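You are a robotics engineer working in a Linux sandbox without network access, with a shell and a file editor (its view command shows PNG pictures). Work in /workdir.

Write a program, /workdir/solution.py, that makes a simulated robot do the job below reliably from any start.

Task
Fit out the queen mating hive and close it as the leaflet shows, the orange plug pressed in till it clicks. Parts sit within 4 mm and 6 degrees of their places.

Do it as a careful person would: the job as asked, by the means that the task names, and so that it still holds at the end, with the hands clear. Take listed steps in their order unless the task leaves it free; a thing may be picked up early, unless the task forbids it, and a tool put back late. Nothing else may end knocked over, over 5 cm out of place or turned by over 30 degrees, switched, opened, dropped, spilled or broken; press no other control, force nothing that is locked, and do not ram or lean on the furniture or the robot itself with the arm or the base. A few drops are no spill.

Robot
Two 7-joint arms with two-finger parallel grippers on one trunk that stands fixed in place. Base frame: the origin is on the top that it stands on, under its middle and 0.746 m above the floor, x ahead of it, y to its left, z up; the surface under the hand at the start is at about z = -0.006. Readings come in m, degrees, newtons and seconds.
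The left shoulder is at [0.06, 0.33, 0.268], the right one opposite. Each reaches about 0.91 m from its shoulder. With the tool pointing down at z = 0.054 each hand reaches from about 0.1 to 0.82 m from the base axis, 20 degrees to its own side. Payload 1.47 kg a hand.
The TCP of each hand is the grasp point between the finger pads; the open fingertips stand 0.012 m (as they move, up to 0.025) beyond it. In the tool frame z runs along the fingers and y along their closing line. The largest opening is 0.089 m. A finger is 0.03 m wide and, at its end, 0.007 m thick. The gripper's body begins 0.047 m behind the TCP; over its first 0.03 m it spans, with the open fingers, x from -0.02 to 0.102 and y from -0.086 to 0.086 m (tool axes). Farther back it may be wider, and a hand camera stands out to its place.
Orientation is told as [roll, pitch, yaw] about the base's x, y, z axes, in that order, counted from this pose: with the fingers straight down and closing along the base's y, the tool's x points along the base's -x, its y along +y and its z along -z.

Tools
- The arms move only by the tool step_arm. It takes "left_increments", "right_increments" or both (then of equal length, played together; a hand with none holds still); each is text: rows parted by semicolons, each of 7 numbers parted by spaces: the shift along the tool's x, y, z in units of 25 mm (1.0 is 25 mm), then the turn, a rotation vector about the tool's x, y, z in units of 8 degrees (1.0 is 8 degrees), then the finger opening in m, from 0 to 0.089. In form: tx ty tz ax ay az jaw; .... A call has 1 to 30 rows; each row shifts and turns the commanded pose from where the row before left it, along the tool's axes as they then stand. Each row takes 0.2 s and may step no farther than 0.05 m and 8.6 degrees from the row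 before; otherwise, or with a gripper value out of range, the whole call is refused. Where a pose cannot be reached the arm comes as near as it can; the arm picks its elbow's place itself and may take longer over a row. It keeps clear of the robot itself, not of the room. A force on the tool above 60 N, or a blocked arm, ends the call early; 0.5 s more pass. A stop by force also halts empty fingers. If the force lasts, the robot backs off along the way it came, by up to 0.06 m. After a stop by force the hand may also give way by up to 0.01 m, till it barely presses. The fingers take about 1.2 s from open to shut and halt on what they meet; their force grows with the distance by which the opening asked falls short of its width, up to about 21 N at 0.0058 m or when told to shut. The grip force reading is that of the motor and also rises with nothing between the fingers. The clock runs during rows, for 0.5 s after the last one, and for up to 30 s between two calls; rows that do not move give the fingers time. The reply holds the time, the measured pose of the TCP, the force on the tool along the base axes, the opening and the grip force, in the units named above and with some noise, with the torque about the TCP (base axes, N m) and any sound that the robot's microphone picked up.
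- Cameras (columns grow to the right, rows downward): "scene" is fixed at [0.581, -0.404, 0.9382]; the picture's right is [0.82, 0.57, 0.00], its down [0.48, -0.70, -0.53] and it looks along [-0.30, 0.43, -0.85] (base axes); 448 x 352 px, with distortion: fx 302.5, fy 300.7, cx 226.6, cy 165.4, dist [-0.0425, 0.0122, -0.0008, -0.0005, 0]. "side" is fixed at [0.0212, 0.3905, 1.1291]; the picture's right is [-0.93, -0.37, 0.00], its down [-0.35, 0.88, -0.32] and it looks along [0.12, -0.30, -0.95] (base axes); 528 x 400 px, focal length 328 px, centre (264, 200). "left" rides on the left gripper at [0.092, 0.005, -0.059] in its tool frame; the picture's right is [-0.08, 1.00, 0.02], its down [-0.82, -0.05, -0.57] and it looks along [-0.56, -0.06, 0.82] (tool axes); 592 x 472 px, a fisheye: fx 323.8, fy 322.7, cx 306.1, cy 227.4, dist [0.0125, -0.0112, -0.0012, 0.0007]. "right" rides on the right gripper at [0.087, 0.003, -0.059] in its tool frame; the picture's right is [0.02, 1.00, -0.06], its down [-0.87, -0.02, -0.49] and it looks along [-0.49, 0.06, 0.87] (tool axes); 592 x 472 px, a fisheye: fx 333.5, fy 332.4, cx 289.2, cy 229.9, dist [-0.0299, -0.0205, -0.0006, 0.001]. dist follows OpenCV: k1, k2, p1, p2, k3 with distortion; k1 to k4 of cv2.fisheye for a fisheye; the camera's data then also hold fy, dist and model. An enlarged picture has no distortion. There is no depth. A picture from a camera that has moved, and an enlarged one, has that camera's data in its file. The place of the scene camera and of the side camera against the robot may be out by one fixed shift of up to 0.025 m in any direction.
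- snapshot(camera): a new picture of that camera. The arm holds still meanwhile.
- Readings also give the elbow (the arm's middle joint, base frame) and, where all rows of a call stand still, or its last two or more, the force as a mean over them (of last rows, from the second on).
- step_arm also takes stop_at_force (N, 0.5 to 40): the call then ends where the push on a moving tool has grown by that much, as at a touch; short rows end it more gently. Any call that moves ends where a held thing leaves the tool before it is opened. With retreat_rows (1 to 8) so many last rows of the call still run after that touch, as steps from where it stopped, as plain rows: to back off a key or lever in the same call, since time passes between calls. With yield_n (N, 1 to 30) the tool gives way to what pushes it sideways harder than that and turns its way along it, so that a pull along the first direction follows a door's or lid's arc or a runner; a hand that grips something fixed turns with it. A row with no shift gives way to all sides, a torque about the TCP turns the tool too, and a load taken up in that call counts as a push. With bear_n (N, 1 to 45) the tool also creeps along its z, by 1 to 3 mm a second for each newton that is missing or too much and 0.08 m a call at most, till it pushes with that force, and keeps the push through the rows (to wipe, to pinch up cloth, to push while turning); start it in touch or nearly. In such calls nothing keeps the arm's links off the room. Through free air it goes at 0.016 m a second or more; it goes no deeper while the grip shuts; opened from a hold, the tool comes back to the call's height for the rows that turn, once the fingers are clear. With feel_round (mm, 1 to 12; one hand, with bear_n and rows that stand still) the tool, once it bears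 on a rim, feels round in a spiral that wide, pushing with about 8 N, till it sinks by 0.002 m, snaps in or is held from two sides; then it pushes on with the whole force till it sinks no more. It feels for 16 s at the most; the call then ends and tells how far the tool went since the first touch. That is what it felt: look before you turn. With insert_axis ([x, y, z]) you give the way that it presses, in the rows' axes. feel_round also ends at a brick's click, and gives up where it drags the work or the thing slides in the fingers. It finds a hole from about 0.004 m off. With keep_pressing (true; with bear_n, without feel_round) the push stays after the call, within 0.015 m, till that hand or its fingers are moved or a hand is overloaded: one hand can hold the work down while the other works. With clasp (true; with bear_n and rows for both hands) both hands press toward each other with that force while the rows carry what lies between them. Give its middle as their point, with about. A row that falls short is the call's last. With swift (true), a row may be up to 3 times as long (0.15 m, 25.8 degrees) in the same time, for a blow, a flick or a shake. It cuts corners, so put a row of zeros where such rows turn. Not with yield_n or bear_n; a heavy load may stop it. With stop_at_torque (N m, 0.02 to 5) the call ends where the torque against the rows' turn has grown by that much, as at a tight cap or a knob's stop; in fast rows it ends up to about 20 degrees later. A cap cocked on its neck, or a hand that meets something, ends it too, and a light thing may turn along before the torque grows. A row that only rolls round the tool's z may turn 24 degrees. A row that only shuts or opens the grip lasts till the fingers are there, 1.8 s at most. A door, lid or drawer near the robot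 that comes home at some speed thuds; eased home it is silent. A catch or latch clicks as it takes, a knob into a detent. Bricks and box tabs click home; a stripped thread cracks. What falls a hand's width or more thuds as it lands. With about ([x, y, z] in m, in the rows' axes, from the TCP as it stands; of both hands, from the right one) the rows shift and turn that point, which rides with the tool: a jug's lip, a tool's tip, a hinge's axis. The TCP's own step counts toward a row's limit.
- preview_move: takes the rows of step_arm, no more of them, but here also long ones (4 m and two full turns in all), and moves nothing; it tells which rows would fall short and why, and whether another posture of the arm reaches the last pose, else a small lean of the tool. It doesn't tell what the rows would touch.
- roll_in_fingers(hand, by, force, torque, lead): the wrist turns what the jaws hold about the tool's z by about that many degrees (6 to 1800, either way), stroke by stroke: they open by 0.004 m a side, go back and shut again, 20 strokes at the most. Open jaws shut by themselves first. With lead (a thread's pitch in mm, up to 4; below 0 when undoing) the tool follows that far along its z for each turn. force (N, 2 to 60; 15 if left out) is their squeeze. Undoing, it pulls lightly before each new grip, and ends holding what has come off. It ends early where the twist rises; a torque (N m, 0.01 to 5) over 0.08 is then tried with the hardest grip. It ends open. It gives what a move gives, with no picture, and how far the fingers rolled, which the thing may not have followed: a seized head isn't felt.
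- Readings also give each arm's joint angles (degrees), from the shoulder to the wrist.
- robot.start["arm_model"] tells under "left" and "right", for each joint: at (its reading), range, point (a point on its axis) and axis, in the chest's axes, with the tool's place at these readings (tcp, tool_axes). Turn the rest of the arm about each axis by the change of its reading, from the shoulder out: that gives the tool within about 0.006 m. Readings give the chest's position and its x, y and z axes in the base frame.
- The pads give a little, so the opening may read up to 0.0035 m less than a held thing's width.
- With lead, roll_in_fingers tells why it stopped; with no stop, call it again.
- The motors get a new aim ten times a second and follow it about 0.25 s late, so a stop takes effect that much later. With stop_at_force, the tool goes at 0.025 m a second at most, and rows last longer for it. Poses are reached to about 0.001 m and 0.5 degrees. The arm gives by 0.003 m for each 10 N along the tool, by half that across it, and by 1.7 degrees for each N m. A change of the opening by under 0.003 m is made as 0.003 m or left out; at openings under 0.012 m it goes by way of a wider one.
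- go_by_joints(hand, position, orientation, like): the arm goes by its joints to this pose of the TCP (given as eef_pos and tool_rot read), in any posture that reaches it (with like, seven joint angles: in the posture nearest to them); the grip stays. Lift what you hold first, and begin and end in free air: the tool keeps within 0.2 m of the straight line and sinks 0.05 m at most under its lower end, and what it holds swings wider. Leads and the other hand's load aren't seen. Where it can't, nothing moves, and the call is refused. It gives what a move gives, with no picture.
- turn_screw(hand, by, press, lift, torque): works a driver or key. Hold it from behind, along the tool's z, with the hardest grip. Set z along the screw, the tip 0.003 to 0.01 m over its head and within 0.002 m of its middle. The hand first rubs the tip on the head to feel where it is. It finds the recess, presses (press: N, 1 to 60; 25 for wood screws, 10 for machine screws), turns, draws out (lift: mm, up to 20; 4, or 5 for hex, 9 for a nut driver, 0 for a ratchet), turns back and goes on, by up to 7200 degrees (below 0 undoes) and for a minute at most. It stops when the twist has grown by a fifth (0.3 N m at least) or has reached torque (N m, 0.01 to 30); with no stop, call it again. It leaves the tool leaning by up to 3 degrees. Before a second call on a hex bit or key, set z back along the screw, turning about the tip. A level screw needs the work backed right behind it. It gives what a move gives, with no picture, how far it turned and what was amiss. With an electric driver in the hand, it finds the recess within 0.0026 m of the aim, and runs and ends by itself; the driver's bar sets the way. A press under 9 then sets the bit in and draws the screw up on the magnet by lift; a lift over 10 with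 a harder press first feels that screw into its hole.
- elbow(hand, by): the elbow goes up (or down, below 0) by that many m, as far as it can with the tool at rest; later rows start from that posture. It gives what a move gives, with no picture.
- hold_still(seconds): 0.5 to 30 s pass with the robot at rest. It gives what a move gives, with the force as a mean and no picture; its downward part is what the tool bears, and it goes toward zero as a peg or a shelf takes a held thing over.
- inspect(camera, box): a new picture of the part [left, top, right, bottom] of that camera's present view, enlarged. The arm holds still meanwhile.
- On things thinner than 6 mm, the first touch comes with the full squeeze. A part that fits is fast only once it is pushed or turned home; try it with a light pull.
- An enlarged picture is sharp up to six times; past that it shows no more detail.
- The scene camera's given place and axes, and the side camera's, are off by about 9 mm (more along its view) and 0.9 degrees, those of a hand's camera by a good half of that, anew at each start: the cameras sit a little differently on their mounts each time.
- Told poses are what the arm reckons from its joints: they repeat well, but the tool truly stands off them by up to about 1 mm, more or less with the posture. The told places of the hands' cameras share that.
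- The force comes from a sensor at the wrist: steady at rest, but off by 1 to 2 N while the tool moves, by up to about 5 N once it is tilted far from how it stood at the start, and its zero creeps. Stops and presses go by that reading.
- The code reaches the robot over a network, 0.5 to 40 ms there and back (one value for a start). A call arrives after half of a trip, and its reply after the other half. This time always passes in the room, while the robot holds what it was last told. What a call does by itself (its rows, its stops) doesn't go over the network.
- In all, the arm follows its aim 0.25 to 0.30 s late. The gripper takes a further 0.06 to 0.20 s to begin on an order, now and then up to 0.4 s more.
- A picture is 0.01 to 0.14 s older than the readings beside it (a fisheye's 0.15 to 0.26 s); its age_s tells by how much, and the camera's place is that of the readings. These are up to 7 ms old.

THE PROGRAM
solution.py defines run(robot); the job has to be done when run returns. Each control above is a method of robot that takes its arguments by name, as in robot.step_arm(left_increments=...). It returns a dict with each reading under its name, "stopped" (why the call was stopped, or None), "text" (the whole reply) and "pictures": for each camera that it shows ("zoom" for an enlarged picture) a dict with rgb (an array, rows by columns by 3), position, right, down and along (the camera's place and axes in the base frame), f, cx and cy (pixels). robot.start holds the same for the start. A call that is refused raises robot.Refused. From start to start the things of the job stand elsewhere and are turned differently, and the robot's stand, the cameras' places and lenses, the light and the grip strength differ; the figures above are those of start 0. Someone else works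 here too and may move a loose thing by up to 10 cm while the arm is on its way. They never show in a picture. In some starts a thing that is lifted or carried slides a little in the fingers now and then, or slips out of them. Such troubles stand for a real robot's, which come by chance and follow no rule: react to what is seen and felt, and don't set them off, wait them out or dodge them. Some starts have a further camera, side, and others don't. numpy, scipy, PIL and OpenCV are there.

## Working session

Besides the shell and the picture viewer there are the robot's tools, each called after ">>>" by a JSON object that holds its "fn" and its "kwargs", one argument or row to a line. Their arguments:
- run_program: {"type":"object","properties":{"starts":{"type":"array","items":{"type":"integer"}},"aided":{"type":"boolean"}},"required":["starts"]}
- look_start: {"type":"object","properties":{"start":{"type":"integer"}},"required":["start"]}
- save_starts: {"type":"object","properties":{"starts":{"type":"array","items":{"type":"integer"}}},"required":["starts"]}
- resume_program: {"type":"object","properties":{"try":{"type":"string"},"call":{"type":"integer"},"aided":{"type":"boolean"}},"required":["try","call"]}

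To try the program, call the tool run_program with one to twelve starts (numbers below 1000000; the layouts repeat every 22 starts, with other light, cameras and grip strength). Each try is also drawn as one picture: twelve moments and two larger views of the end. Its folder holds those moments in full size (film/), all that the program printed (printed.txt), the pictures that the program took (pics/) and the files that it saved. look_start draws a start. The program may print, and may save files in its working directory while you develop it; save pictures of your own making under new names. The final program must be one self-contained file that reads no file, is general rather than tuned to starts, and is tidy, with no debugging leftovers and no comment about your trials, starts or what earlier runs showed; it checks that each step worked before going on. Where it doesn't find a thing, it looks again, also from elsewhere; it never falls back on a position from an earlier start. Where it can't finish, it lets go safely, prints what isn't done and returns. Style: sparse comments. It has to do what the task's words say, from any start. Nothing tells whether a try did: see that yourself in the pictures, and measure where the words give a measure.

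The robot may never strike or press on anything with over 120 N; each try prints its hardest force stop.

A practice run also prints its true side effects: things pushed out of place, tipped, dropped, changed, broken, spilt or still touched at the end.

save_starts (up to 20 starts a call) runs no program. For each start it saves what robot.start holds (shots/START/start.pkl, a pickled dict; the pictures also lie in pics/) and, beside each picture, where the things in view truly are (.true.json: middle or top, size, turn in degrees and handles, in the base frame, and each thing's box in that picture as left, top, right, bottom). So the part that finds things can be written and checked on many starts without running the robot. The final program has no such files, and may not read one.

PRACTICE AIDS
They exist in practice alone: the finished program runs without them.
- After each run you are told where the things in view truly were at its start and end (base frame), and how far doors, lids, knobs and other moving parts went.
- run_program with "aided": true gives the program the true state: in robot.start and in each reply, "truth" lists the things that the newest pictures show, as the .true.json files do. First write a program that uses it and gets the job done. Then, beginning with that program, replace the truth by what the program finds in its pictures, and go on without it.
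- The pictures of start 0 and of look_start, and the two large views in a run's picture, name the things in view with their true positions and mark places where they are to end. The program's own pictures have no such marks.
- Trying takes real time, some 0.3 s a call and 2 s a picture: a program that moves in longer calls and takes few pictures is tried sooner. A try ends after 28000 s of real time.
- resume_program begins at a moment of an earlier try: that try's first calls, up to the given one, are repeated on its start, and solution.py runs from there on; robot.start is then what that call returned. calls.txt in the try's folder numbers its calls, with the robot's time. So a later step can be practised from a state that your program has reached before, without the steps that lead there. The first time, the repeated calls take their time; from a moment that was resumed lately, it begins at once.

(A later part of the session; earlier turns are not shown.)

```bash
cd /workdir; cat build.sh; ls; ls runs | tail -30; wc -l src/*.py solution.py; cat dev/t_common.py dev/t_rec.py
```

```text
#!/bin/bash
# usage: build.sh [dev tails...]
cd /workdir
python3 - "$@" <<'PY'
import sys,glob
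parts=[open(f).read().strip('\n') for f in sorted(glob.glob('src/*.py'))]+[open('dev/'+f+'.py').read() for f in sys.argv[1:]]
open('solution.py','w').write('\n\n\n'.join(parts)+'\n')
PY
python3 -c "import solution"
build.sh
dev
out.txt
pics
runs
shots
solution.py
src
start0
view
034_start227
034_start229
034_start230
034_start235
034_start240
034_start244
035_start246
035_start249
035_start251
035_start252
035_start257
035_start262
035_start266
035_start268
035_start271
035_start273
035_start274
035_start279
036_start249
036_start257
036_start284
036_start288
036_start290
036_start293
036_start295
036_start296
036_start301
036_start306
036_start310
036_start312
   111 src/a_geom.py
   160 src/b_shapes.py
   113 src/c1_view.py
   254 src/c2_find.py
   301 src/d_arm.py
   284 src/e_bench.py
   259 src/f_plan.py
   308 src/g_hand.py
   115 src/h_job.py
  2059 solution.py
  3964 total
import pickle, time
np.set_printoptions(suppress=True, linewidth=200, precision=2)
_out = [None]
def log(*a):
    if _out[0] is None: _out[0] = open('out.txt', 'w')
    print(*a, file=_out[0], flush=True)
SHAPES = {'blue hive box': BOX, 'comb frame': FRAME, 'cork float': FLOAT, 'crown board': CROWN, 'hive roof': ROOF, 'narrow feeder lid': LID,
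          'orange queen cell plug': PLUG, 'plug block': BLOCK, 'white syrup feeder': FEEDER, 'wire queen excluder': EXCLUDER}
def true_thing(t):
    size = np.array(t['size']) / MM
    pose = shift(*t['centre'][:2], t['foot_top_z'][0]) @ turn(z=t['yaw'])
    if t['name'] == 'frame stand': return Thing(t['name'], STAND, pose, size / [274, 154, 100])
    if t['name'] not in SHAPES:
        y = np.linspace(-size[1] / 2, size[1] / 2, 7)
        return Thing(t['name'], Shape([(-size[0] / 2, size[0] / 2, y[i], y[i + 1], 0, size[2] * (i + 1) / 6, WHITE) for i in range(6)]), pose)
    shape = SHAPES[t['name']]; nominal = shape.high.max(0) - shape.low.min(0); s = size.max() / nominal.max()
    if shape is BOX: pose = pose @ shift(y=0.015 * s)
    return Thing(t['name'], shape, pose, s)
import traceback, base64, zlib
NAMES = {'box': 'blue hive box', 'frame': 'comb frame', 'float': 'cork float', 'crown board': 'crown board', 'roof': 'hive roof', 'lid': 'narrow feeder lid', 'stand': 'frame stand',
         'plug': 'orange queen cell plug', 'plug block': 'plug block', 'feeder': 'white syrup feeder', 'excluder': 'wire queen excluder'}
SHAPE_NAME = {v: k for k, v in list(globals().items()) if isinstance(v, Shape)}
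D = dict(truth=[], views=[], fits=[], n=0, bench=None, calls=None)
LIMIT = 7500; RESUME = None; STOP_AFTER = 99; SKIP = ()
def pack(t): return (t.name, SHAPE_NAME.get(t.shape), t.pose.copy(), t.scale.copy())
def unpack(p): return Thing(p[0], globals()[p[1]], p[2], p[3])
def fmt(v, d=1): return '[' + ' '.join('%.*f' % (d, x) for x in v) + ']'
def truth_of(t, T=None):
    c = t.world((t.shape.low.min(0) + t.shape.high.max(0)) / 2); T = [u for u in (D['truth'] if T is None else T) if u['name'] == NAMES.get(t.name)]
    return (min(T, key=lambda u: norm(c - u['centre'])) if T else None), c
def err(t, T=None):
    u, c = truth_of(t, T)
    if u is None: return '-'
    return '%s y%.1f t%.0f/%d' % (fmt((c - u['centre']) / MM), (heading(t.pose[:3, 0]) - u['yaw'] + 45) % 90 - 45, lean(t.pose), u['tilt'])
def now(): return '%4.0f #%d' % (D['bench'].arms[0].readings['clock'], D['n'])
_call = Arm.call
def call(self, control, **k):
    if time.time() - D.setdefault('t0', time.time()) > LIMIT or self.readings['clock'] - D.setdefault('c0', self.readings['clock']) > LIMIT: log(now(), 'TIME UP'); raise KeyboardInterrupt
    D['n'] += 1
    if D['calls'] is None: D['calls'] = open('moves.txt', 'w')
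    try: r = _call(self, control, **k)
    except Failed as f:
        print(now(), self.side[0], control, 'FAILED', f, file=D['calls'], flush=True); log(now(), 'CALL FAILED', str(f)[:200], *(isinstance(f, Lost) and [self.readings['stopped'], fmt(self.pose[:3, 3] / MM), self.gap] or []))
        if control == 'go_by_joints' and isinstance(f, NoWay):
            m = inv(self.pose) @ self.links(np.array(k['like']))[3]; D['n'] += 1
            log('   from', fmt(self.joints, 0), 'to', fmt(k['like'], 0), self.robot.preview_move(**{self.side + '_increments': ' '.join('%.5f' % v for v in (*m[:3, 3] / .025, *rotvec(m) / 8, self.jaw))})['text'][35:130])
        raise
    if 'leant' in r['text']: log(now(), 'LEANT', fmt(self.joints, 0), re.search('the .* leant.*', r['text']).group(0)[:70])
    if 'truth' in r and control in ('snapshot', 'inspect'): D['truth'] = r['truth']
    extra = [l for l in r['text'].split('\n') if not l.startswith(('left', 'right', 'clock', 'chest'))]
    print(now(), self.side[0], control, fmt(self.pose[:3, 3] / MM), fmt(self.force), 'gap %.1f' % (self.gap / MM), 'Tz %.2f' % r.get(self.side + '_wrist_torque', [0, 0, 0])[2], 'miss ' + fmt((self.pose - D['target'])[:3, 3] / MM) + '%.1f' % norm(rotvec(inv(self.pose) @ D['target'])) if control == 'step_arm' else '', ' | '.join(extra)[:300], file=D['calls'], flush=True)
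    return r
Arm.call = call
def rows(self, target, step, _rows=Arm.rows):
    D['target'] = target; return _rows(self, target, step)
Arm.rows = rows
_look = Arm.look
def look(self, target, radius):
    v = _look(self, target, radius); v.id = len(D['views'])
    D['views'].append(dict(n=D['n'], side=self.side, lens={k: x for k, x in v.lens.items() if k != 'rgb'}, truth=D['truth'], png=cv2.imencode('.jpg', v.lens['rgb'], [1, 97, 7, 0x111111])[1],
                           rd={k: x for k, x in self.readings.items() if k not in ('pictures', 'truth', 'text', 'arm_model')}))
    return v
Arm.look = look
def track(self, thing, views, spread, frame=None, least=SEEN, _track=Bench.track):
    before = thing.put(thing.pose); D['fits'].append((pack(thing), [v.id for v in views], spread, [pack(o) for o in self.others(thing)], frame, thing.host in self.arms))
    ok = _track(self, thing, views, spread, frame, least); f = np.eye(4) if frame is None else frame
    log(now(), '  track', len(D['fits']) - 1, thing.name, 'held' * (thing.host in self.arms), '%.2f' % D['last'].score, 'd', fmt((D['last'].middle - before.middle) @ f[:3, :3] / MM), fmt(rotvec(D['last'].pose @ inv(before.pose)) @ f[:3, :3]), 'err', err(D['last']), '' if ok else 'NOT SEEN')
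    return ok
Bench.track = track
_fit = fit
def fit(*a, **k):
    D['last'] = _fit(*a, **k)
    if D.get('rum') is not None and a[2] is ANYHOW: D['rum'].append(D['last'])
    return D['last']
def rummage(self, thing, spot, host, seat, _r=Bench.rummage):
    n = len(D['views']); t0 = time.process_time(); D.setdefault('rums', []).append((state(self), self.things.index(thing), spot))
    s = _r(self, thing, spot, host, seat)
    log(now(), 'RUMMAGE', thing.name, s.score > LIKELY, 'views %d-%d' % (n, len(D['views']) - 1), 'top %.2f %s' % (s.score, err(s)), 'at', fmt(s.middle / MM, 0), '%.0fs' % (time.process_time() - t0))
    return s
Bench.rummage = rummage
_plan = plan_move
def plan_move(bench, part, host, seats):
    D.setdefault('plans', []).append((state(bench), bench.things.index(part), seats))
    m = _plan(bench, part, host, seats)
    if not m: log(now(), 'PLAN', len(D['plans']) - 1, 'NONE'); return m
    g = m.start.giver; log(now(), 'PLAN', len(D['plans']) - 1, part.name, 'HANDOVER w%.0f s%.0f' % (g.grip.width / MM, slant(part.pose @ g.grip.pose)) if g else '', m.arm.side, 'to', m.host.name, 'slant %.0f/%.0f drop %.0f cost %.1f' % (slant(part.pose @ m.grip.pose), slant(m.seat @ m.grip.pose), m.drop / MM, m.cost), 'pull %.1f at %s slant %.0f' % (m.start.pull, fmt(bench.stand.local(m.start.helper.pose[:3, 3]), 0), slant(m.start.helper.pose)) if m.start.helper else ''); return m
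_tl = track_load
def track_load(bench, arm, views):
    t = arm.borne(); before = t.put(t.pose); f = t.pose @ arm.grip.spot; t0 = time.process_time()
    D['fits'].append((pack(t), [v.id for v in views], (1, 1, 1, 1, 1, arm.grip.spin), [pack(o) for o in bench.others(t)], f, True)); _tl(bench, arm, views)
    log(now(), '  track', len(D['fits']) - 1, t.name, 'held', '%.2f' % t.score, 'd', fmt((t.middle - before.middle) @ f[:3, :3] / MM), fmt(rotvec(t.pose @ inv(before.pose)) @ f[:3, :3]), 'v%d %.0fs' % (len(views), time.process_time() - t0), 'err', err(t))
_sl = stand_lift
def stand_lift(bench, arm):
    v = _sl(bench, arm); log(now(), '  lift %.1f score %.2f view %d' % (v / MM, D['last'].score, len(D['views']) - 1), err(D['last'])); return v
_print = print
def print(*a, **k):
    if 'file' not in k: log(now(), 'SAY', *a)
    else: _print(*a, **k)
def state(b):
    return dict(homes=[t.home for t in b.things], things=[pack(t) for t in b.things], hosts=[b.things.index(t.host) if t.host in b.things else None for t in b.things], furniture=[pack(t) for t in b.furniture], n=D['n'],
                cams=[(a.camera.lens, a.camera.size, a.camera.mount, a.camera.pose) for a in b.arms], model=b.arms[0].robot.start['arm_model'], ground=b.ground)
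def restore(robot, S):
    robot.start.update(arm_model=S['model'], pictures={h: dict(c[0], rgb=np.zeros((472, 592, 3), np.uint8)) for h, c in zip(('left', 'right'), S['cams'])})
    b = _Bench(robot); b.things = [unpack(p) for p in S['things']]; b.furniture = [unpack(p) for p in S['furniture']]; D['n'] = S['n']
    for t, h in zip(b.things, S['hosts']): t.host = None if h is None else b.things[h]
    for a, c in zip(b.arms, S['cams']): a.camera.lens, a.camera.size, a.camera.mount, a.camera.pose = c
    if b.things: b.table, b.box, b.stand = b.furniture[0], b.things[0], ([t for t in b.things if t.shape is STAND] + [None])[0]
    for i in SKIP:
        st = ALL_STEPS[i]; h, ss = seats_for(b, st); b.fitted[min((t for t in b.things if t.name == st.name), key=lambda t: norm((h.pose @ ss[0] - t.pose)[:3, 3]))] = st
    b.survey = lambda: None; b.ground = S.get('ground')
    if b.ground is None and b.things: b.ground = cv2.convexHull(np.vstack([a.shoulder for a in b.arms] + [t.outline() for t in b.things])[:, :2].astype(np.float32))
    return b
_Bench = Bench
def Bench(robot):
    D['bench'] = restore(robot, pickle.loads(zlib.decompress(base64.b64decode(RESUME)))) if RESUME else _Bench(robot); return D['bench']
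_fit_part = fit_part
def fit_part(bench, part, step):
    k = ALL_STEPS.index(step); pickle.dump(state(bench), open('state%d.pkl' % k, 'wb')); log(now(), 'STEP', k, step.name)
    if k == 0:
        T = [u for v in D['views'] for u in v['truth']]; log('scale %.4f level %.1f' % (bench.box.scale[0], bench.level / MM))
        for t in bench.things: log('   found', t.name, '%.2f' % t.score, err(t, T))
    if k >= STOP_AFTER: raise KeyboardInterrupt
    return _fit_part(bench, part, step)
ALL_STEPS = list(STEPS)
_run = run
def run(robot):
    STEPS[:] = [s for i, s in enumerate(ALL_STEPS) if i not in SKIP]
    try: _run(robot)
    except KeyboardInterrupt: pass
    except Exception: log(traceback.format_exc()); _print('CRASH')
    log(now(), 'END')
    pickle.dump(dict(views=D['views'], fits=D['fits'], rums=D.get('rums'), plans=D.get('plans'), state=state(D['bench'])), open('rec.pkl', 'wb'))
```

```bash
cd /workdir; cat src/a_geom.py src/b_shapes.py src/c1_view.py
```

```text
"""Fits out the queen mating hive and closes it, in the order of the leaflet."""
import copy
import itertools
import re
from collections import namedtuple
from contextlib import contextmanager, suppress
from functools import cache, cached_property

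import cv2
import numpy as np
from scipy import linalg, ndimage, optimize, spatial
from scipy.spatial.transform import Rotation

MM = 0.001
UP = np.array([0.0, 0.0, 1.0])
FINGERS_DOWN = np.diag([-1.0, 1.0, -1.0, 1.0])


class Failed(Exception):
    """A step did not work; it is given up once it has failed so many times in the same way."""
    times = 6


class NoWay(Failed):
    """An arm cannot get to a posture."""
    times = 12


class Jammed(Failed):
    """A part does not come out from between the stand's rails without force."""
    times = 1


class Blocked(Failed):
    """Something keeps a part out of its seat."""


class Lost(Failed):
    def __init__(self, thing, how="is not where it was"):
        super().__init__(f"the {thing.name} {how}")
        self.thing = thing


class Gone(Lost):
    """A thing was looked for all over the table in vain."""
    times = 2


class Slipped(Lost):
    """A part has left the fingers; even if it fell into its place, it is taken and set down anew."""


# ---------------------------------------------------------------- poses

def shift(x=0.0, y=0.0, z=0.0):
    pose = np.eye(4)
    pose[:3, 3] = x, y, z
    return pose


def turn(x=0.0, y=0.0, z=0.0):
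    pose = np.eye(4)
    pose[:3, :3] = cv2.Rodrigues(np.radians([x, y, z]))[0]
    return pose


def inv(pose):
    back = np.eye(4)
    back[:3, :3] = pose[:3, :3].T
    back[:3, 3] = -pose[:3, 3] @ pose[:3, :3]
    return back


def squared(pose):
    exact = shift(*pose[:3, 3])
    exact[:3, :3] = Rotation.from_matrix(pose[:3, :3]).as_matrix()
    return exact


def carry(pose, points):
    return np.asarray(points) @ pose[:3, :3].T + pose[:3, 3]


def about(point, rotation):
    return shift(*point) @ rotation @ shift(*-np.asarray(point))


def rotvec(pose):
    return Rotation.from_matrix(pose[:3, :3]).as_rotvec(degrees=True)


def between(start, end, part):
    pose = start @ turn(*part * rotvec(inv(start) @ end))
    pose[:3, 3] += part * (end[:3, 3] - start[:3, 3])
    return pose


def heading(vector):
    return np.degrees(np.arctan2(vector[1], vector[0]))


def lean(pose):
    return np.degrees(np.arccos(np.clip(pose[2, 2], -1, 1)))


def norm(vectors):
    return np.sqrt((np.asarray(vectors) ** 2).sum(-1))


def unit(vectors):
    return vectors / (norm(vectors)[..., None] + 1e-12)
# ---------------------------------------------------------------- shapes, in mm at nominal size

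WOOD, BLUE, WHITE, GREY, BROWN, ORANGE, DARK = range(1, 8)


def mirror_x(block):
    return [block, (-block[1], -block[0], *block[2:])]


def mirror_y(block):
    return [block, (*block[:2], -block[3], -block[2], *block[4:])]


def slab(x, y, low, high, paint):
    return [(-x, x, -y, y, low, high, paint)]


def walls(inner, outer, low, high, paint):
    return (mirror_x((inner[0], outer[0], -outer[1], outer[1], low, high, paint))
            + mirror_y((-inner[0], inner[0], inner[1], outer[1], low, high, paint)))


class Shape:
    """Blocks (x0, x1, y0, y1, z0, z1, paint) and upright rounds (x, y, radius, z0, z1, paint)."""

    def __init__(self, blocks=(), rounds=()):
        self.blocks = np.array(blocks, float).reshape(-1, 7)
        self.rounds = np.array(rounds, float).reshape(-1, 6)
        hulls = [(x - r, x + r, y - r, y + r, low, high) for x, y, r, low, high, _ in rounds]
        hulls = np.vstack([self.blocks[:, :6], np.reshape(hulls, (-1, 6))])
        self.low, self.high = hulls[:, 0::2], hulls[:, 1::2]
        self.height = self.high[:, 2].max()

    def paint(self, points):
        inside = ((points[:, None] > self.blocks[:, 0:6:2]) & (points[:, None] < self.blocks[:, 1:6:2])).all(-1)
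        return (inside * self.blocks[:, 6]).max(1)

    @cached_property
    def creases(self):
        """Points along the outer edges and the borders of paints, each with its direction."""
        found = []
        for block, axis, (i, j) in itertools.product(self.blocks, range(3), np.ndindex(2, 2)):
            low, size, (along, u, v) = block[0:6:2], block[1:6:2] - block[0:6:2], np.roll(np.eye(3), -axis, 0)
            count = max(1, int(size[axis] / 3))
            points = low + size * (np.outer((np.arange(count) + 0.5) / count, along) + i * u + j * v)
            out_u, out_v = (2 * i - 1) * 0.2 * u, (2 * j - 1) * 0.2 * v
            ahead, *beside = (self.paint(points + a * out_u + b * out_v) for a, b in ((1, 1), (1, -1), (-1, 1)))
            shows = ((np.min(beside, 0) == 0) & (np.max(beside, 0) != block[6]) & (ahead != block[6]))
            found.append(np.hstack([points, np.tile(along, (count, 1))])[shows])
        for x, y, radius, low, high, _ in self.rounds:
            angles = np.linspace(0, 2 * np.pi, int(3 * radius), endpoint=False)
            ring = np.column_stack([np.cos(angles), np.sin(angles), 0 * angles])
            found += [np.hstack([radius * ring + [x, y, z], np.cross(UP, ring)]) for z in (low, high)]
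        return np.vstack(found)

    def edges(self, eye):
        found = [self.creases]
        for x, y, radius, low, high, _ in self.rounds:
            swing = np.degrees(np.arccos(min(1, radius / (norm(eye[:2] - [x, y]) + 1e-6))))
            for side in (swing, -swing):
                foot = radius * turn(z=heading(eye[:2] - [x, y]) + side)[:2, 0] + [x, y]
                found.append(np.reshape([(*foot, z, *UP) for z in np.arange(low + 1.5, high - 1, 2)], (-1, 6)))
        return np.vstack(found)

    def hides(self, eye, points):
        rays = points - eye + 1e-9
        near, far = (self.low + 0.2 - eye) / rays[:, None], (self.high - 0.2 - eye) / rays[:, None]
        enter, leave = np.minimum(near, far).max(-1), np.maximum(near, far).min(-1)
        for i, (x, y, radius, *_) in enumerate(self.rounds, len(self.blocks)):
            start, length = eye[:2] - [x, y], norm(rays[:, :2])
            middle = -rays[:, :2] @ start / length ** 2
            half = np.sqrt(np.maximum((radius - 0.2) ** 2 - start @ start + (middle * length) ** 2, 0)) / length
            enter[:, i], leave[:, i] = np.maximum(enter[:, i], middle - half), np.minimum(leave[:, i], middle + half)
        return ((enter < leave) & (enter < 1) & (leave > 0)).any(1)


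FRAME_X = (16, -18, -52, -86)
SPACERS = ((-105, -97.3), (-74.8, -63.1), (-40.9, -29.1), (-6.9, 4.8), (27, 35), (46.8, 105))
BOX = Shape(walls((111.5, 66.5), (118.4, 73.4), 12.8, 124, BLUE) + slab(118.4, 73.4, 0, 12.8, WOOD)
            + mirror_x((102.5, 111.5, -66.5, 66.5, 12.8, 118, WOOD))
            + mirror_y((-102.5, 102.5, 57.4, 66.5, 12.8, 108, WOOD))
            + [block for a, b in SPACERS for block in mirror_y((a, b, 57.4, 66.5, 108, 115.6, WOOD))
               + mirror_y((a + 2.4, b - 2.4, 57.4, 66.5, 115.6, 118, WOOD))]
            + mirror_x((118.4, 130.5, -60, 60, 86, 96, BLUE)) + [(-60, 0, -103.4, -73.4, 0, 10, WOOD)])
FEEDER = Shape(slab(25.3, 55.2, 0, 3, WHITE) + walls((22.4, 52.3), (25.3, 55.2), 3, 97, WHITE)
               + slab(22.4, 4, 3, 103, WHITE))
FLOAT = Shape(slab(19.6, 19.6, 0, 7.7, WOOD), [(0, 0, 6, 7.7, 96, WOOD)])
EXCLUDER = Shape(slab(5, 65.5, 95, 101, WOOD) + slab(5, 56, 87, 95, WOOD) + slab(2, 56, 0, 87, GREY))
FRAME = Shape(slab(10, 65.5, 89, 95, WOOD) + slab(10, 55.7, 81, 89, WOOD) + slab(7, 52, 0, 6, WOOD)
              + mirror_y((-8.9, 8.9, 47, 52, 6, 81, WOOD)) + slab(4, 47, 6, 81, BROWN))
LID = Shape(slab(34, 65.5, 0, 8, WOOD), [(0, 0, 9.8, 8, 30, BROWN)])
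CROWN = Shape(slab(75.5, 65.5, 0, 8, WOOD),
              [(-42, 0, 9.8, 8, 30, BROWN), (42, 0, 9.8, 8, 30, BROWN), (0, 0, 6, 7, 8.01, DARK)])
PLUG = Shape(rounds=[(0, 0, 2.5, 0, 6, WOOD), (0, 0, 4.7, 6, 19.6, WOOD), (0, 0, 5.5, 19.6, 29, ORANGE),
                     (0, 0, 10.8, 29, 44.5, ORANGE)])
ROOF = Shape(walls((121, 76), (129, 83.8), 0, 57.5, WHITE) + slab(129.8, 84.5, 57.5, 59.5, GREY)
             + slab(49.5, 10.3, 59.5, 82, BROWN))
BLOCK = Shape(slab(20, 19, 0, 38, WOOD))
LEAFLET = Shape(slab(216, 155, 0, 1, WHITE))
EASEL = Shape([(-214, 214, z / 1.73 - 72, 120, 0, z, WHITE) for z in range(20, 270, 40)])
STAND = Shape(mirror_x((125.5, 137, -77, 77, 0, 100, WOOD)) + mirror_y((-125.5, 125.5, 56, 69.3, 84, 100, WOOD)))
FOOT = Shape(slab(67, 67, 0, 12, GREY), [(0, 0, 62, 12, 30, WHITE), (0, 0, 50, 30, 150, WHITE)])
TRUNK_FOOT = Shape([(-125, 62, -35, 35, 62, 112, DARK)], [(0, 0, 55, 0, 62, DARK)])
TABLE = Shape(slab(2000, 2000, -500, 0, WOOD))
UNSEEN = Shape(slab(2000, 2000, -500, 140, WOOD) + [(600, 2000, -2000, 2000, 0, 290, WOOD)])
FULL_STAND = Shape([(x - 6, x + 6, -77, 77, 95, 100, WOOD) for x in np.linspace(-131, 131, 12)])
HANGING, VAGUE = (EXCLUDER, FRAME), (EASEL, FOOT, TRUNK_FOOT)


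class Thing:
    """A shape at a pose; its host is the stand, box or arm that bears it."""

    def __init__(self, name, shape, pose, scale=1.0):
        self.name, self.shape, self.pose, self.scale = name, shape, squared(pose), scale * np.ones(3)
        self.score = self.sureness = 0.0
        self.host, self.home, self.pinched, self.missed = None, self.pose, False, []

    def put(self, pose):
        return Thing(self.name, self.shape, pose, self.scale)

    def at(self, x=0.0, y=0.0, z=0.0):
        return self.pose @ shift(*np.array([x, y, z]) * self.scale * MM)

    def world(self, points):
        return carry(self.pose, np.asarray(points) * self.scale * MM)

    def local(self, points):
        return carry(inv(self.pose), points) / (self.scale * MM)

    @property
    def middle(self):
        return self.world((0, 0, self.shape.height / 2))

    @property
    def radius(self):
        return norm(self.outline() - self.middle).max()

    @property
    def bottom(self):
        return self.world(self.shape.creases[:, :3])[:, 2].min()

    def distance(self, points):
        points = self.local(points)[..., None, :]
        gaps = np.maximum(self.shape.low - points, points - self.shape.high) * self.scale * MM
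        return (norm(np.maximum(gaps, 0)) + np.minimum(gaps.max(-1), 0)).min(-1)

    def outline(self):
        ranges = zip(self.shape.low.min(0), self.shape.high.max(0))
        return self.world(list(itertools.product(*[np.linspace(a, b, 3) for a, b in ranges])))

    def edges(self, eye, others=()):
        """The edge points that show from the eye, and their directions."""
        edges = self.shape.edges(self.local(eye))
        points, along = self.world(edges[:, :3]), edges[:, 3:] @ self.pose[:3, :3].T
        for thing in (self, *others):
            rays, towards = unit(points - eye), unit(thing.middle - eye)
            hidden = rays @ towards > (unit(thing.outline() - eye) @ towards).min()
            hidden[hidden] = thing.shape.hides(thing.local(eye), thing.local(points[hidden]))
            points, along = points[~hidden], along[~hidden]
        return points, along
# ---------------------------------------------------------------- pictures

def camera_pose(picture):
    pose = shift(*picture["position"])
    pose[:3, :3] = np.column_stack([picture["right"], picture["down"], picture["along"]])
    return squared(pose)


class Camera:
    """A hand's camera: where it is told to sit on the tool, and how far off that it truly sits."""

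    def __init__(self, picture, tool):
        self.lens = {key: value for key, value in picture.items() if key != "rgb"}
        self.size = np.array(picture["rgb"].shape[1::-1])
        self.mount = inv(tool) @ camera_pose(picture)
        self.pose = np.eye(4)


def project(lens, points):
    if lens.get("model") == "fisheye":
        radius = norm(points[..., :2]) + 1e-12
        angle = np.minimum(np.arctan2(radius, points[..., 2]), 1.4)
        gain = angle * np.polyval([*lens["dist"][::-1], 1], angle ** 2) / radius
    else:
        gain = 1 / np.maximum(points[..., 2], 0.005)
    focal = np.array([lens["f"], lens.get("fy", lens["f"])])
    return points[..., :2] * gain[..., None] * focal + [lens["cx"] - 0.5, lens["cy"] - 0.5]


class View:
    """A picture from a hand's camera; balls are the robot's parts that may be in the way."""

    def __init__(self, camera, picture, balls):
        self.camera, self.lens, self.told = camera, picture, camera_pose(picture)
        rgb = cv2.GaussianBlur(picture["rgb"].astype(np.float32), (0, 0), 0.7)
        self.tone = rgb + 1.5 * (rgb - rgb.mean(2, keepdims=True))
        self.sight = np.where(ndimage.minimum_filter(rgb.max(2), 7, mode="constant") > 4, 9, 0).astype(np.float32)
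        centres = carry(inv(self.pose), balls[:, :3])
        angles = np.linspace(0, 2 * np.pi, 16)[:, None]
        for centre, radius in sorted(zip(centres, balls[:, 3] + 0.004), key=lambda ball: -norm(ball[0])):
            if centre[2] > 0 and norm(centre) > 1.2 * radius:
                across = unit(np.cross(centre, [0, 1, 0])) * radius / np.sqrt(1 - (radius / norm(centre)) ** 2)
                ring = centre + np.cos(angles) * across + np.sin(angles) * np.cross(unit(centre), across)
                cv2.fillConvexPoly(self.sight, project(picture, ring).astype(np.int32), norm(centre) - radius)

    @property
    def pose(self):
        return self.told @ self.camera.pose

    @property
    def eye(self):
        return self.pose[:3, 3]

    def pixels(self, points):
        return project(self.lens, carry(inv(self.pose), points)).astype(np.float32)

    @staticmethod
    def sample(image, pixels):
        rows, columns = (np.clip(pixels[..., 1 - axis], 0, image.shape[axis] - 1).astype(int) for axis in (0, 1))
        return image[rows, columns]

    def shows(self, points, pixels):
        return self.sample(self.sight, pixels) > norm(points - self.eye)

    def covers(self, thing):
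        return self.shows(thing.outline(), self.pixels(thing.outline())).mean() > 0.6

    def without(self, known):
        """The view with the known things' edges left out, and all that is round the leaflet and the arms' feet."""
        view = copy.copy(self)
        view.sight = self.sight.copy()
        for thing in known:
            for pixel in np.rint(self.pixels(thing.edges(self.eye, known)[0])).astype(int).tolist():
                cv2.circle(view.sight, pixel, 25 if thing.shape in VAGUE else 3, 0, -1)
        return view

    def grain(self, blur):
        """The picture's edges, as complex numbers of twice their direction."""
        dy, dx = np.gradient(self.tone, axis=(0, 1)) / (self.tone.mean(2, keepdims=True) + 30)
        double = ((dy - 1j * dx) ** 2).sum(2) * (self.sight > 1)
        return ndimage.gaussian_filter(double / (np.abs(double) + 0.04 ** 2), blur)

    def match(self, grain, points, along):
        """How well edges through these points agree with the grain."""
        pixels = self.pixels(points)
        step = (self.pixels(points + MM * along) - pixels) @ [1, 1j]
        return (self.sample(grain, pixels).conj() * step ** 2).real / (np.abs(step) ** 2 + 0.1)

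    def edges_near(self, thing, others, reach):
        """For each edge point in sight: its normal, the size of a pixel there, and the picture's edges beside it."""
        points, along = thing.edges(self.eye, others)
        pixels, normals = self.pixels(points), np.cross(unit(points - self.eye), along)
        keep = self.shows(points, pixels) & (norm(normals) > 0.3)
        if keep.sum() < 6:
            return None
        points, along, pixels, normals = points[keep], along[keep], pixels[keep], unit(normals[keep])
        along = unit(self.pixels(points + MM * along) - pixels)
        across = along[:, ::-1] * [1, -1]
        size = MM / ((self.pixels(points + MM * normals) - pixels) * across).sum(1)
        count = int(min(reach / np.median(np.abs(size)), 80)) + 5
        steps = np.arange(-count - 0.5, count + 1)
        lines = [cv2.remap(self.tone, (pixels[:, None] + steps[:, None] * across[:, None] + side * along[:, None])
                           .astype(np.float32), None, cv2.INTER_LINEAR, borderMode=cv2.BORDER_REPLICATE)
                 for side in (-1.5, 0, 1.5)]
        light = lines[1].mean((1, 2))[:, None] + 30
        slope, aslant = norm(np.diff(sum(lines), axis=1)) / 3 / light, (lines[2] - lines[0])
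        aslant = norm(aslant[:, 1:-2] + aslant[:, 2:-1]) / 6 / light
        before, here, after = slope[:, :-2], slope[:, 1:-1], slope[:, 2:]
        strength = np.maximum(here - 1.5 * aslant - 0.004, 0) * (here > before) * (here >= after)
        offsets = np.arange(1 - count, count) + (after - before) / np.maximum(4 * here - 2 * before - 2 * after, 1e-6)
        best = np.argsort(-strength, 1)[:, :3 + count // 6]
        strength, offsets = np.take_along_axis(strength, best, 1), np.take_along_axis(offsets, best, 1)
        return points, normals, np.abs(size), offsets * size[:, None], strength / (strength + 0.025)
```

```bash
cd /workdir; cat src/c2_find.py
```

```text
# ---------------------------------------------------------------- finding things

TABLE_AREA = (-0.06, -0.8), (0.8, 0.8)
ARM_SCATTER = np.diag([0.3, 0.3, 0.3, 0.08, 0.08, 0.08]) ** 2


def nudged(thing, frame, change):
    """The thing shifted (mm) and turned (degrees) in the frame's axes, and stretched (percent) along its own."""
    pose = frame @ shift(*change[:3] * MM) @ turn(*change[3:6]) @ inv(frame) @ thing.pose
    return Thing(thing.name, thing.shape, pose, thing.scale * (1 + change[6:] / 100))


def evidence(thing, frame, views, others, reach):
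    """Per edge point: how a nudge moves it, the size of a pixel, and the offsets and strengths of nearby edges."""
    found = [edges for edges in (view.edges_near(thing, others, reach * MM) for view in views) if edges]
    if not found:
        return None
    points, normals, size = (np.concatenate([edges[i] for edges in found]) for i in range(3))
    most = max(edges[3].shape[1] for edges in found)
    offsets, strength = (np.vstack([np.pad(edges[i], ((0, 0), (0, most - edges[i].shape[1]))) for edges in found])
                         for i in (3, 4))
    push = normals @ frame[:3, :3]
    moves = np.hstack([push, np.radians(np.cross(carry(inv(frame), points) / MM, push)),
                       thing.local(points) * (normals @ thing.pose[:3, :3]) / 100])
    return moves, size / MM, offsets / MM, strength


def best_nudge(moves, size, offsets, strength, spread, reach):
    """A random search for the nudge that lays most points on edges."""
    random = np.random.default_rng(0)
    some = random.permutation(len(moves))[:400]
    slack = np.maximum(size[some], reach / 12)
    step = np.median(slack) / 2
    grid = np.arange(-reach, reach + step, step)
    table = (strength[some, :, None] * np.exp(-0.5 * ((offsets[some, :, None] - grid) / slack[:, None, None]) ** 2))
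    table = table.max(1)
    trials = np.vstack([0 * spread, random.uniform(-1, 1, (1000, 9)) * spread])
    for _ in range(7):
        cells = np.clip(np.rint((trials @ moves[some].T + reach) / step).astype(int), 0, len(grid) - 1)
        best = trials[np.argsort(-table[np.arange(len(some)), cells].sum(1))[:20]]
        noise = random.normal(size=(400, 9)) * random.choice([0, 0.1, 0.1, 0.4], (400, 9))
        trials = np.vstack([best, np.clip(np.repeat(best, 20, 0) + noise * spread, -spread, spread)])
    return best[0]


def support(moves, match, weight):
    """How well the edges bear the thing out, on the whole and on its weakest side: 0 to 1."""
    weight = weight / weight.sum()
    moves = moves / (np.sqrt(weight @ moves ** 2) + 1e-6)
    mean, floor = weight @ match, 0.1 * np.eye(9)
    weakest = linalg.eigvalsh(moves.T * weight * match @ moves + mean * floor, moves.T * weight @ moves + floor)[0]
    return (mean + weakest) / 2 * len(match) / (len(match) + 15)


def fit(thing, views, spread, others=(), frame=None):
    """Lays the thing on its edges in the views; spread is the largest nudge that it may need."""
    frame = shift(*thing.middle) if frame is None else frame
    spread = np.pad(spread, (0, 9 - len(spread))) + 1e-4
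    radius = norm(thing.outline() - frame[:3, 3]).mean() / MM
    reach = spread[:3].max() + radius * (np.radians(spread[3:6].max()) + spread[6:].max() / 200)
    total = np.zeros(9)
    for stage in range(3):
        found = evidence(thing, frame, views, others, reach)
        if found is None:
            return thing.put(thing.pose)
        moves, size, offsets, strength = found
        change = best_nudge(*found, spread, reach) if stage == 0 else np.zeros(9)
        noise = np.hypot(0.6 * size, 0.3)
        for slack in np.linspace(reach / 12, 0, 6):
            misses = offsets - (moves @ change)[:, None]
            match = strength * np.exp(-0.5 * (misses / np.hypot(noise, slack)[:, None]) ** 2)
            miss, match = np.take_along_axis(misses, match.argmax(1)[:, None], 1)[:, 0], match.max(1)
            weighted = moves.T * match / (10 * (noise ** 2 + slack ** 2))
            sureness = weighted @ moves + np.diag(4 / spread ** 2)
            change = change + np.linalg.solve(sureness, weighted @ miss - 4 * (total + change) / spread ** 2)
        thing, frame, total = nudged(thing, frame, change), frame @ shift(*change[:3] * MM), total + change
        reach = min(reach, 4)
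    thing.score, thing.sureness = support(moves, match, 1 / size) * orangeness(views, thing), sureness
    return thing


class Plan:
    """The views laid on level planes and merged, over a patch of the table."""

    def __init__(self, views, low, high, cell):
        if len(views) < 2:
            raise Failed("the cameras do not get a view of the place")
        self.views, self.cell, self.levels = views, cell, {}
        self.grid = np.stack(np.meshgrid(*(np.arange(a, b, cell) for a, b in zip(low[:2], high[:2])), [0]), -1)[:, :, 0]

    def slopes(self, height):
        """For each view: its tone's slopes along y and x on the plane at this height, and how well it sees them."""
        points = self.grid + height * UP
        for view in self.views:
            pixels, steep = view.pixels(points), unit(view.eye - points)[..., 2]
            blur = 0.5 * self.cell * view.lens["f"] / max(view.eye[2] - height, 0.1)
            tone = cv2.remap(cv2.GaussianBlur(view.tone, (0, 0), blur), pixels, None, cv2.INTER_LINEAR)
            yield (np.gradient(tone, axis=(0, 1)) / (tone.mean(2, keepdims=True) + 30),
                   (view.shows(points, pixels) * steep ** 4)[..., None])

    def edges(self, height):
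        """The edges at this height, each as the cosine and sine of twice its direction."""
        level, total, weights = round(height / self.cell), 0, 0.1
        if level not in self.levels:
            for (dy, dx), weight in self.slopes(level * self.cell):
                double = np.stack([(dy ** 2 - dx ** 2).sum(2), -2 * (dx * dy).sum(2)], -1)
                total, weights = total + weight * double / (norm(double)[..., None] + 0.05 ** 2), weights + weight
            self.levels[level] = (total / weights).astype(np.float32)
        return self.levels[level]

    def cloud(self, heights):
        """Points on edges in space: where the views agree, and better than close by."""
        agreement = []
        for height in heights:
            seen = [(np.dstack(slopes), weight > 0) for slopes, weight in self.slopes(height)]
            seen = np.array([shows * slopes / (norm(slopes)[..., None] + 0.03) for slopes, shows in seen])
            agreement.append((norm(seen.sum(0)) ** 2 - (norm(seen) ** 2).sum(0)) / len(seen) / (len(seen) - 1))
        agreement = ndimage.gaussian_filter(np.array(agreement), (0, 1, 1))
        ridges = (agreement > 0.2) & (agreement > 0.93 * ndimage.maximum_filter(agreement, (9, 3, 3)))
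        return (self.grid + heights[:, None, None, None] * UP)[ridges & (agreement == agreement.max(0))]

    def guesses(self, thing, turns):
        """Poses of the thing, slid and turned to where its top edges match, the best first."""
        points, along = thing.edges(thing.middle + [0.001, 0.002, 30])
        points, along = points - thing.middle * [1, 1, 0], along[:, 0] + 1j * along[:, 1]
        layers, left = [], np.abs(along) > 0.9
        while len(layers) < 3 and left.sum() > 0.08 * len(points):
            near = np.abs(points[:, 2] - points[left, 2][::5, None]) < 2 * self.cell
            layers.append(near[(near & left).sum(1).argmax()] & left)
            left = left & ~layers[-1]
        half = int(norm(points[:, :2]).max() / self.cell) + 2
        angles = np.arange(*turns, min(15, 110 / half))
        best, best_angle = np.zeros((2, *self.grid.shape[:2]), np.float32)
        for angle in angles:
            spots = np.rint(carry(turn(z=angle), points) / self.cell).astype(int) + half
            double, response = (along * np.exp(1j * np.radians(angle))) ** 2, 0
            for layer in layers:
                mask = np.zeros((2 * half + 1, 2 * half + 1, 2), np.float32)
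                mask[spots[layer, 1], spots[layer, 0]] = np.column_stack([double.real, double.imag])[layer]
                edges = np.pad(self.edges(np.median(points[layer, 2])), ((half, half), (half, half), (0, 0)))
                response = response + cv2.matchTemplate(edges, mask, cv2.TM_CCORR)
            best_angle[response > best], best = angle, np.maximum(best, response)
        peaks = np.argwhere((best == ndimage.maximum_filter(best, 7)) & (best > 0))
        centred = shift(*-thing.middle[:2]) @ thing.pose
        for row, column in sorted(peaks, key=lambda peak: -best[tuple(peak)])[:300]:
            yield shift(*self.grid[row, column]) @ turn(z=best_angle[row, column]) @ centred


def overlap(one, other, depth):
    """Whether two things would be in the same place."""
    return any(a.distance(b.world(b.shape.creases[::4, :3])).min() < -depth
               or max(a.distance(b.middle), b.distance(b.middle)) < 0 for a, b in ((one, other), (other, one)))


def search(plan, thing, others, spread=(5, 5, 0, 0, 0, 5), turns=(-90, 90), count=6, allowed=None, looks=None):
    """Fitted guesses, the best first; by default only such as are clear of the other things."""
    def clear(guess):
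        return not any(overlap(guess, other, 2 * plan.cell) for other in others)

    found, poses = [], plan.guesses(Thing(thing.name, looks or thing.shape, thing.pose, thing.scale), turns)
    for guess in itertools.islice(filter(allowed or clear, map(thing.put, poses)), count):
        views = sorted((view for view in plan.views if view.shows(guess.middle, view.pixels(guess.middle))),
                       key=lambda view: norm(view.eye - guess.middle))
        found.append(fit(guess, views[:4], spread, others))
    return sorted(found, key=lambda thing: -thing.score)


def tumbled(thing, cloud, views):
    """Guesses how the thing lies, the best first: one of its edges is laid along the cloud, then it is jiggled."""
    def axes_round(lines):
        lines = lines * random.choice([-1, 1], (len(lines), 1))
        side = unit(np.cross(lines, random.normal(size=lines.shape)))
        return np.stack([lines, side, np.cross(lines, side)], 1)

    def scores(turns, middles, some):
        return np.concatenate([
            sum(view.match(grain, points[some] @ turns[i:i + 500] + middles[i:i + 500], along[some] @ turns[i:i + 500])
                for view, grain in zip(views, grains)).mean(1) for i in range(0, len(turns), 500)])

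    if len(cloud) < 20:
        return []
    random = np.random.default_rng(0)
    edges = np.unique(np.vstack([thing.shape.edges(eye) for eye in 999 * np.eye(3)[:2]]), axis=0)
    points, along = (edges[:, :3] - thing.local(thing.middle)) * thing.scale * MM, edges[:, 3:]
    around = cloud[spatial.KDTree(cloud).query(cloud, 7)[1]]
    lines = np.linalg.svd(around - around.mean(1, keepdims=True))[2][:, 0]
    i, j = random.integers([[len(cloud)], [len(edges)]], size=(2, 200000))
    turns = axes_round(along[j]).transpose(0, 2, 1) @ axes_round(lines[i])
    middles, tries = cloud[i, None] - points[j, None] @ turns, 1
    for blur, kept in zip(np.linspace(4, 1, 12), np.geomspace(1000, 60, 12).astype(int)):
        grains = [view.grain(blur) for view in views]
        jiggle = random.normal(size=(len(turns), tries, 6)) * np.linspace(0, blur, tries)[:, None]
        turns = np.repeat(turns, tries, 0) @ Rotation.from_rotvec(0.025 * jiggle[..., :3].reshape(-1, 3)).as_matrix()
        middles = np.repeat(middles, tries, 0) + MM * jiggle[..., 3:].reshape(-1, 1, 3)
        score = scores(turns, middles, random.permutation(len(edges))[:30 + 8 * tries]).reshape(-1, tries)
        best = (np.arange(len(score)) * tries + score.argmax(1))[np.argsort(-score.max(1))]
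        kinds = np.rint(np.hstack([middles[best, 0] / 0.02, turns[best, 2], np.abs(turns[best, 0])]))
        best = best[np.sort(np.unique(kinds, axis=0, return_index=True)[1])[:kept]]
        turns, middles, tries = turns[best], middles[best], 12
    foot = inv(thing.at(z=thing.shape.height / 2)) @ thing.pose
    return [thing.put(shift(*middle[0]) @ linalg.block_diag(axes.T, 1) @ foot) for axes, middle in zip(turns, middles)]


def colour(views, points):
    """The mean shares of red, green and blue at these points."""
    seen = [np.ones((1, 3))]
    for view in views:
        pixels = view.pixels(points)
        seen.append(cv2.remap(view.lens["rgb"], pixels[None], None, cv2.INTER_LINEAR)[0][view.shows(points, pixels)])
    return np.vstack(seen).sum(0) / np.vstack(seen).sum()


def orangeness(views, thing):
    """How much more the edges count for a plug whose head shows the right colour."""
    head = list(itertools.product((-5, 5), (-5, 5), (33, 40)))
    return 0.5 + 4 * colour(views, thing.world(head)) @ [1, -1, 0] if thing.shape is PLUG else 1


def find_box(views):
    plan = Plan(views, *TABLE_AREA, 0.005)
    found = [box for scale in (0.96, 1.01, 1.06)
             for box in search(plan, Thing("box", BOX, shift(z=-0.005), scale), [], (8, 8, 8, 0, 0, 4, 3, 3), count=3)]
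    rim = [(x, y, 124) for x in np.linspace(-115, 115, 20) for y in (-70.5, 70.5)]
    box = max(found, key=lambda box: box.score + colour(views, box.world(rim)) @ [-1, 0, 1])
    return Thing("box", BOX, box.pose, box.scale[:2].mean())


def calibrate(box, views):
    """Finds the box's place and size, and how the cameras truly sit, so that all views of it agree."""
    cameras = list(dict.fromkeys(view.camera for view in views))
    for spread in ((25, 25, 35, 1.5, 1.5, 3), (10, 10, 14, 1.5, 1.5, 2), (3, 3, 4, 1, 1, 1)):
        ways = [[fit(way, [view], spread, frame=way.at(z=110)) for view in views]
                for way in (box, box.put(box.pose @ turn(z=180)))]
        way = int(np.argmax([sum(seen.score for seen in way) for way in ways]))
        start, scale = box.pose @ turn(z=180 * way), box.scale[0]
        sightings = [(view, inv(view.pose) @ seen.at(z=110),
                      np.linalg.inv(np.linalg.cholesky(np.linalg.inv(seen.sureness)[:6, :6] + ARM_SCATTER)))
                     for view, seen in zip(views, ways[way]) if seen.score > 0.3]

        def settle(values):
            for camera, change in zip(cameras, values[5:].reshape(-1, 6)):
                camera.pose = shift(*change[:3] * 6 * MM) @ turn(*change[3:] * 0.7)
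            return Thing("box", BOX, start @ shift(*values[:3] * MM) @ turn(z=values[3]), scale + values[4] / 100)

        def misses(values):
            trial, found = settle(values), [values[5:]]
            for view, seen, weight in sightings:
                miss = inv(view.pose @ shift(*seen[:3, 3] * (trial.scale / scale - 1)) @ seen) @ trial.at(z=110)
                found.append(weight @ [*miss[:3, 3] / MM, *rotvec(miss)])
            return np.concatenate(found)

        solved = optimize.least_squares(misses, np.zeros(5 + 6 * len(cameras)), loss="soft_l1", f_scale=2)
        box = settle(solved.x)
    return box
```

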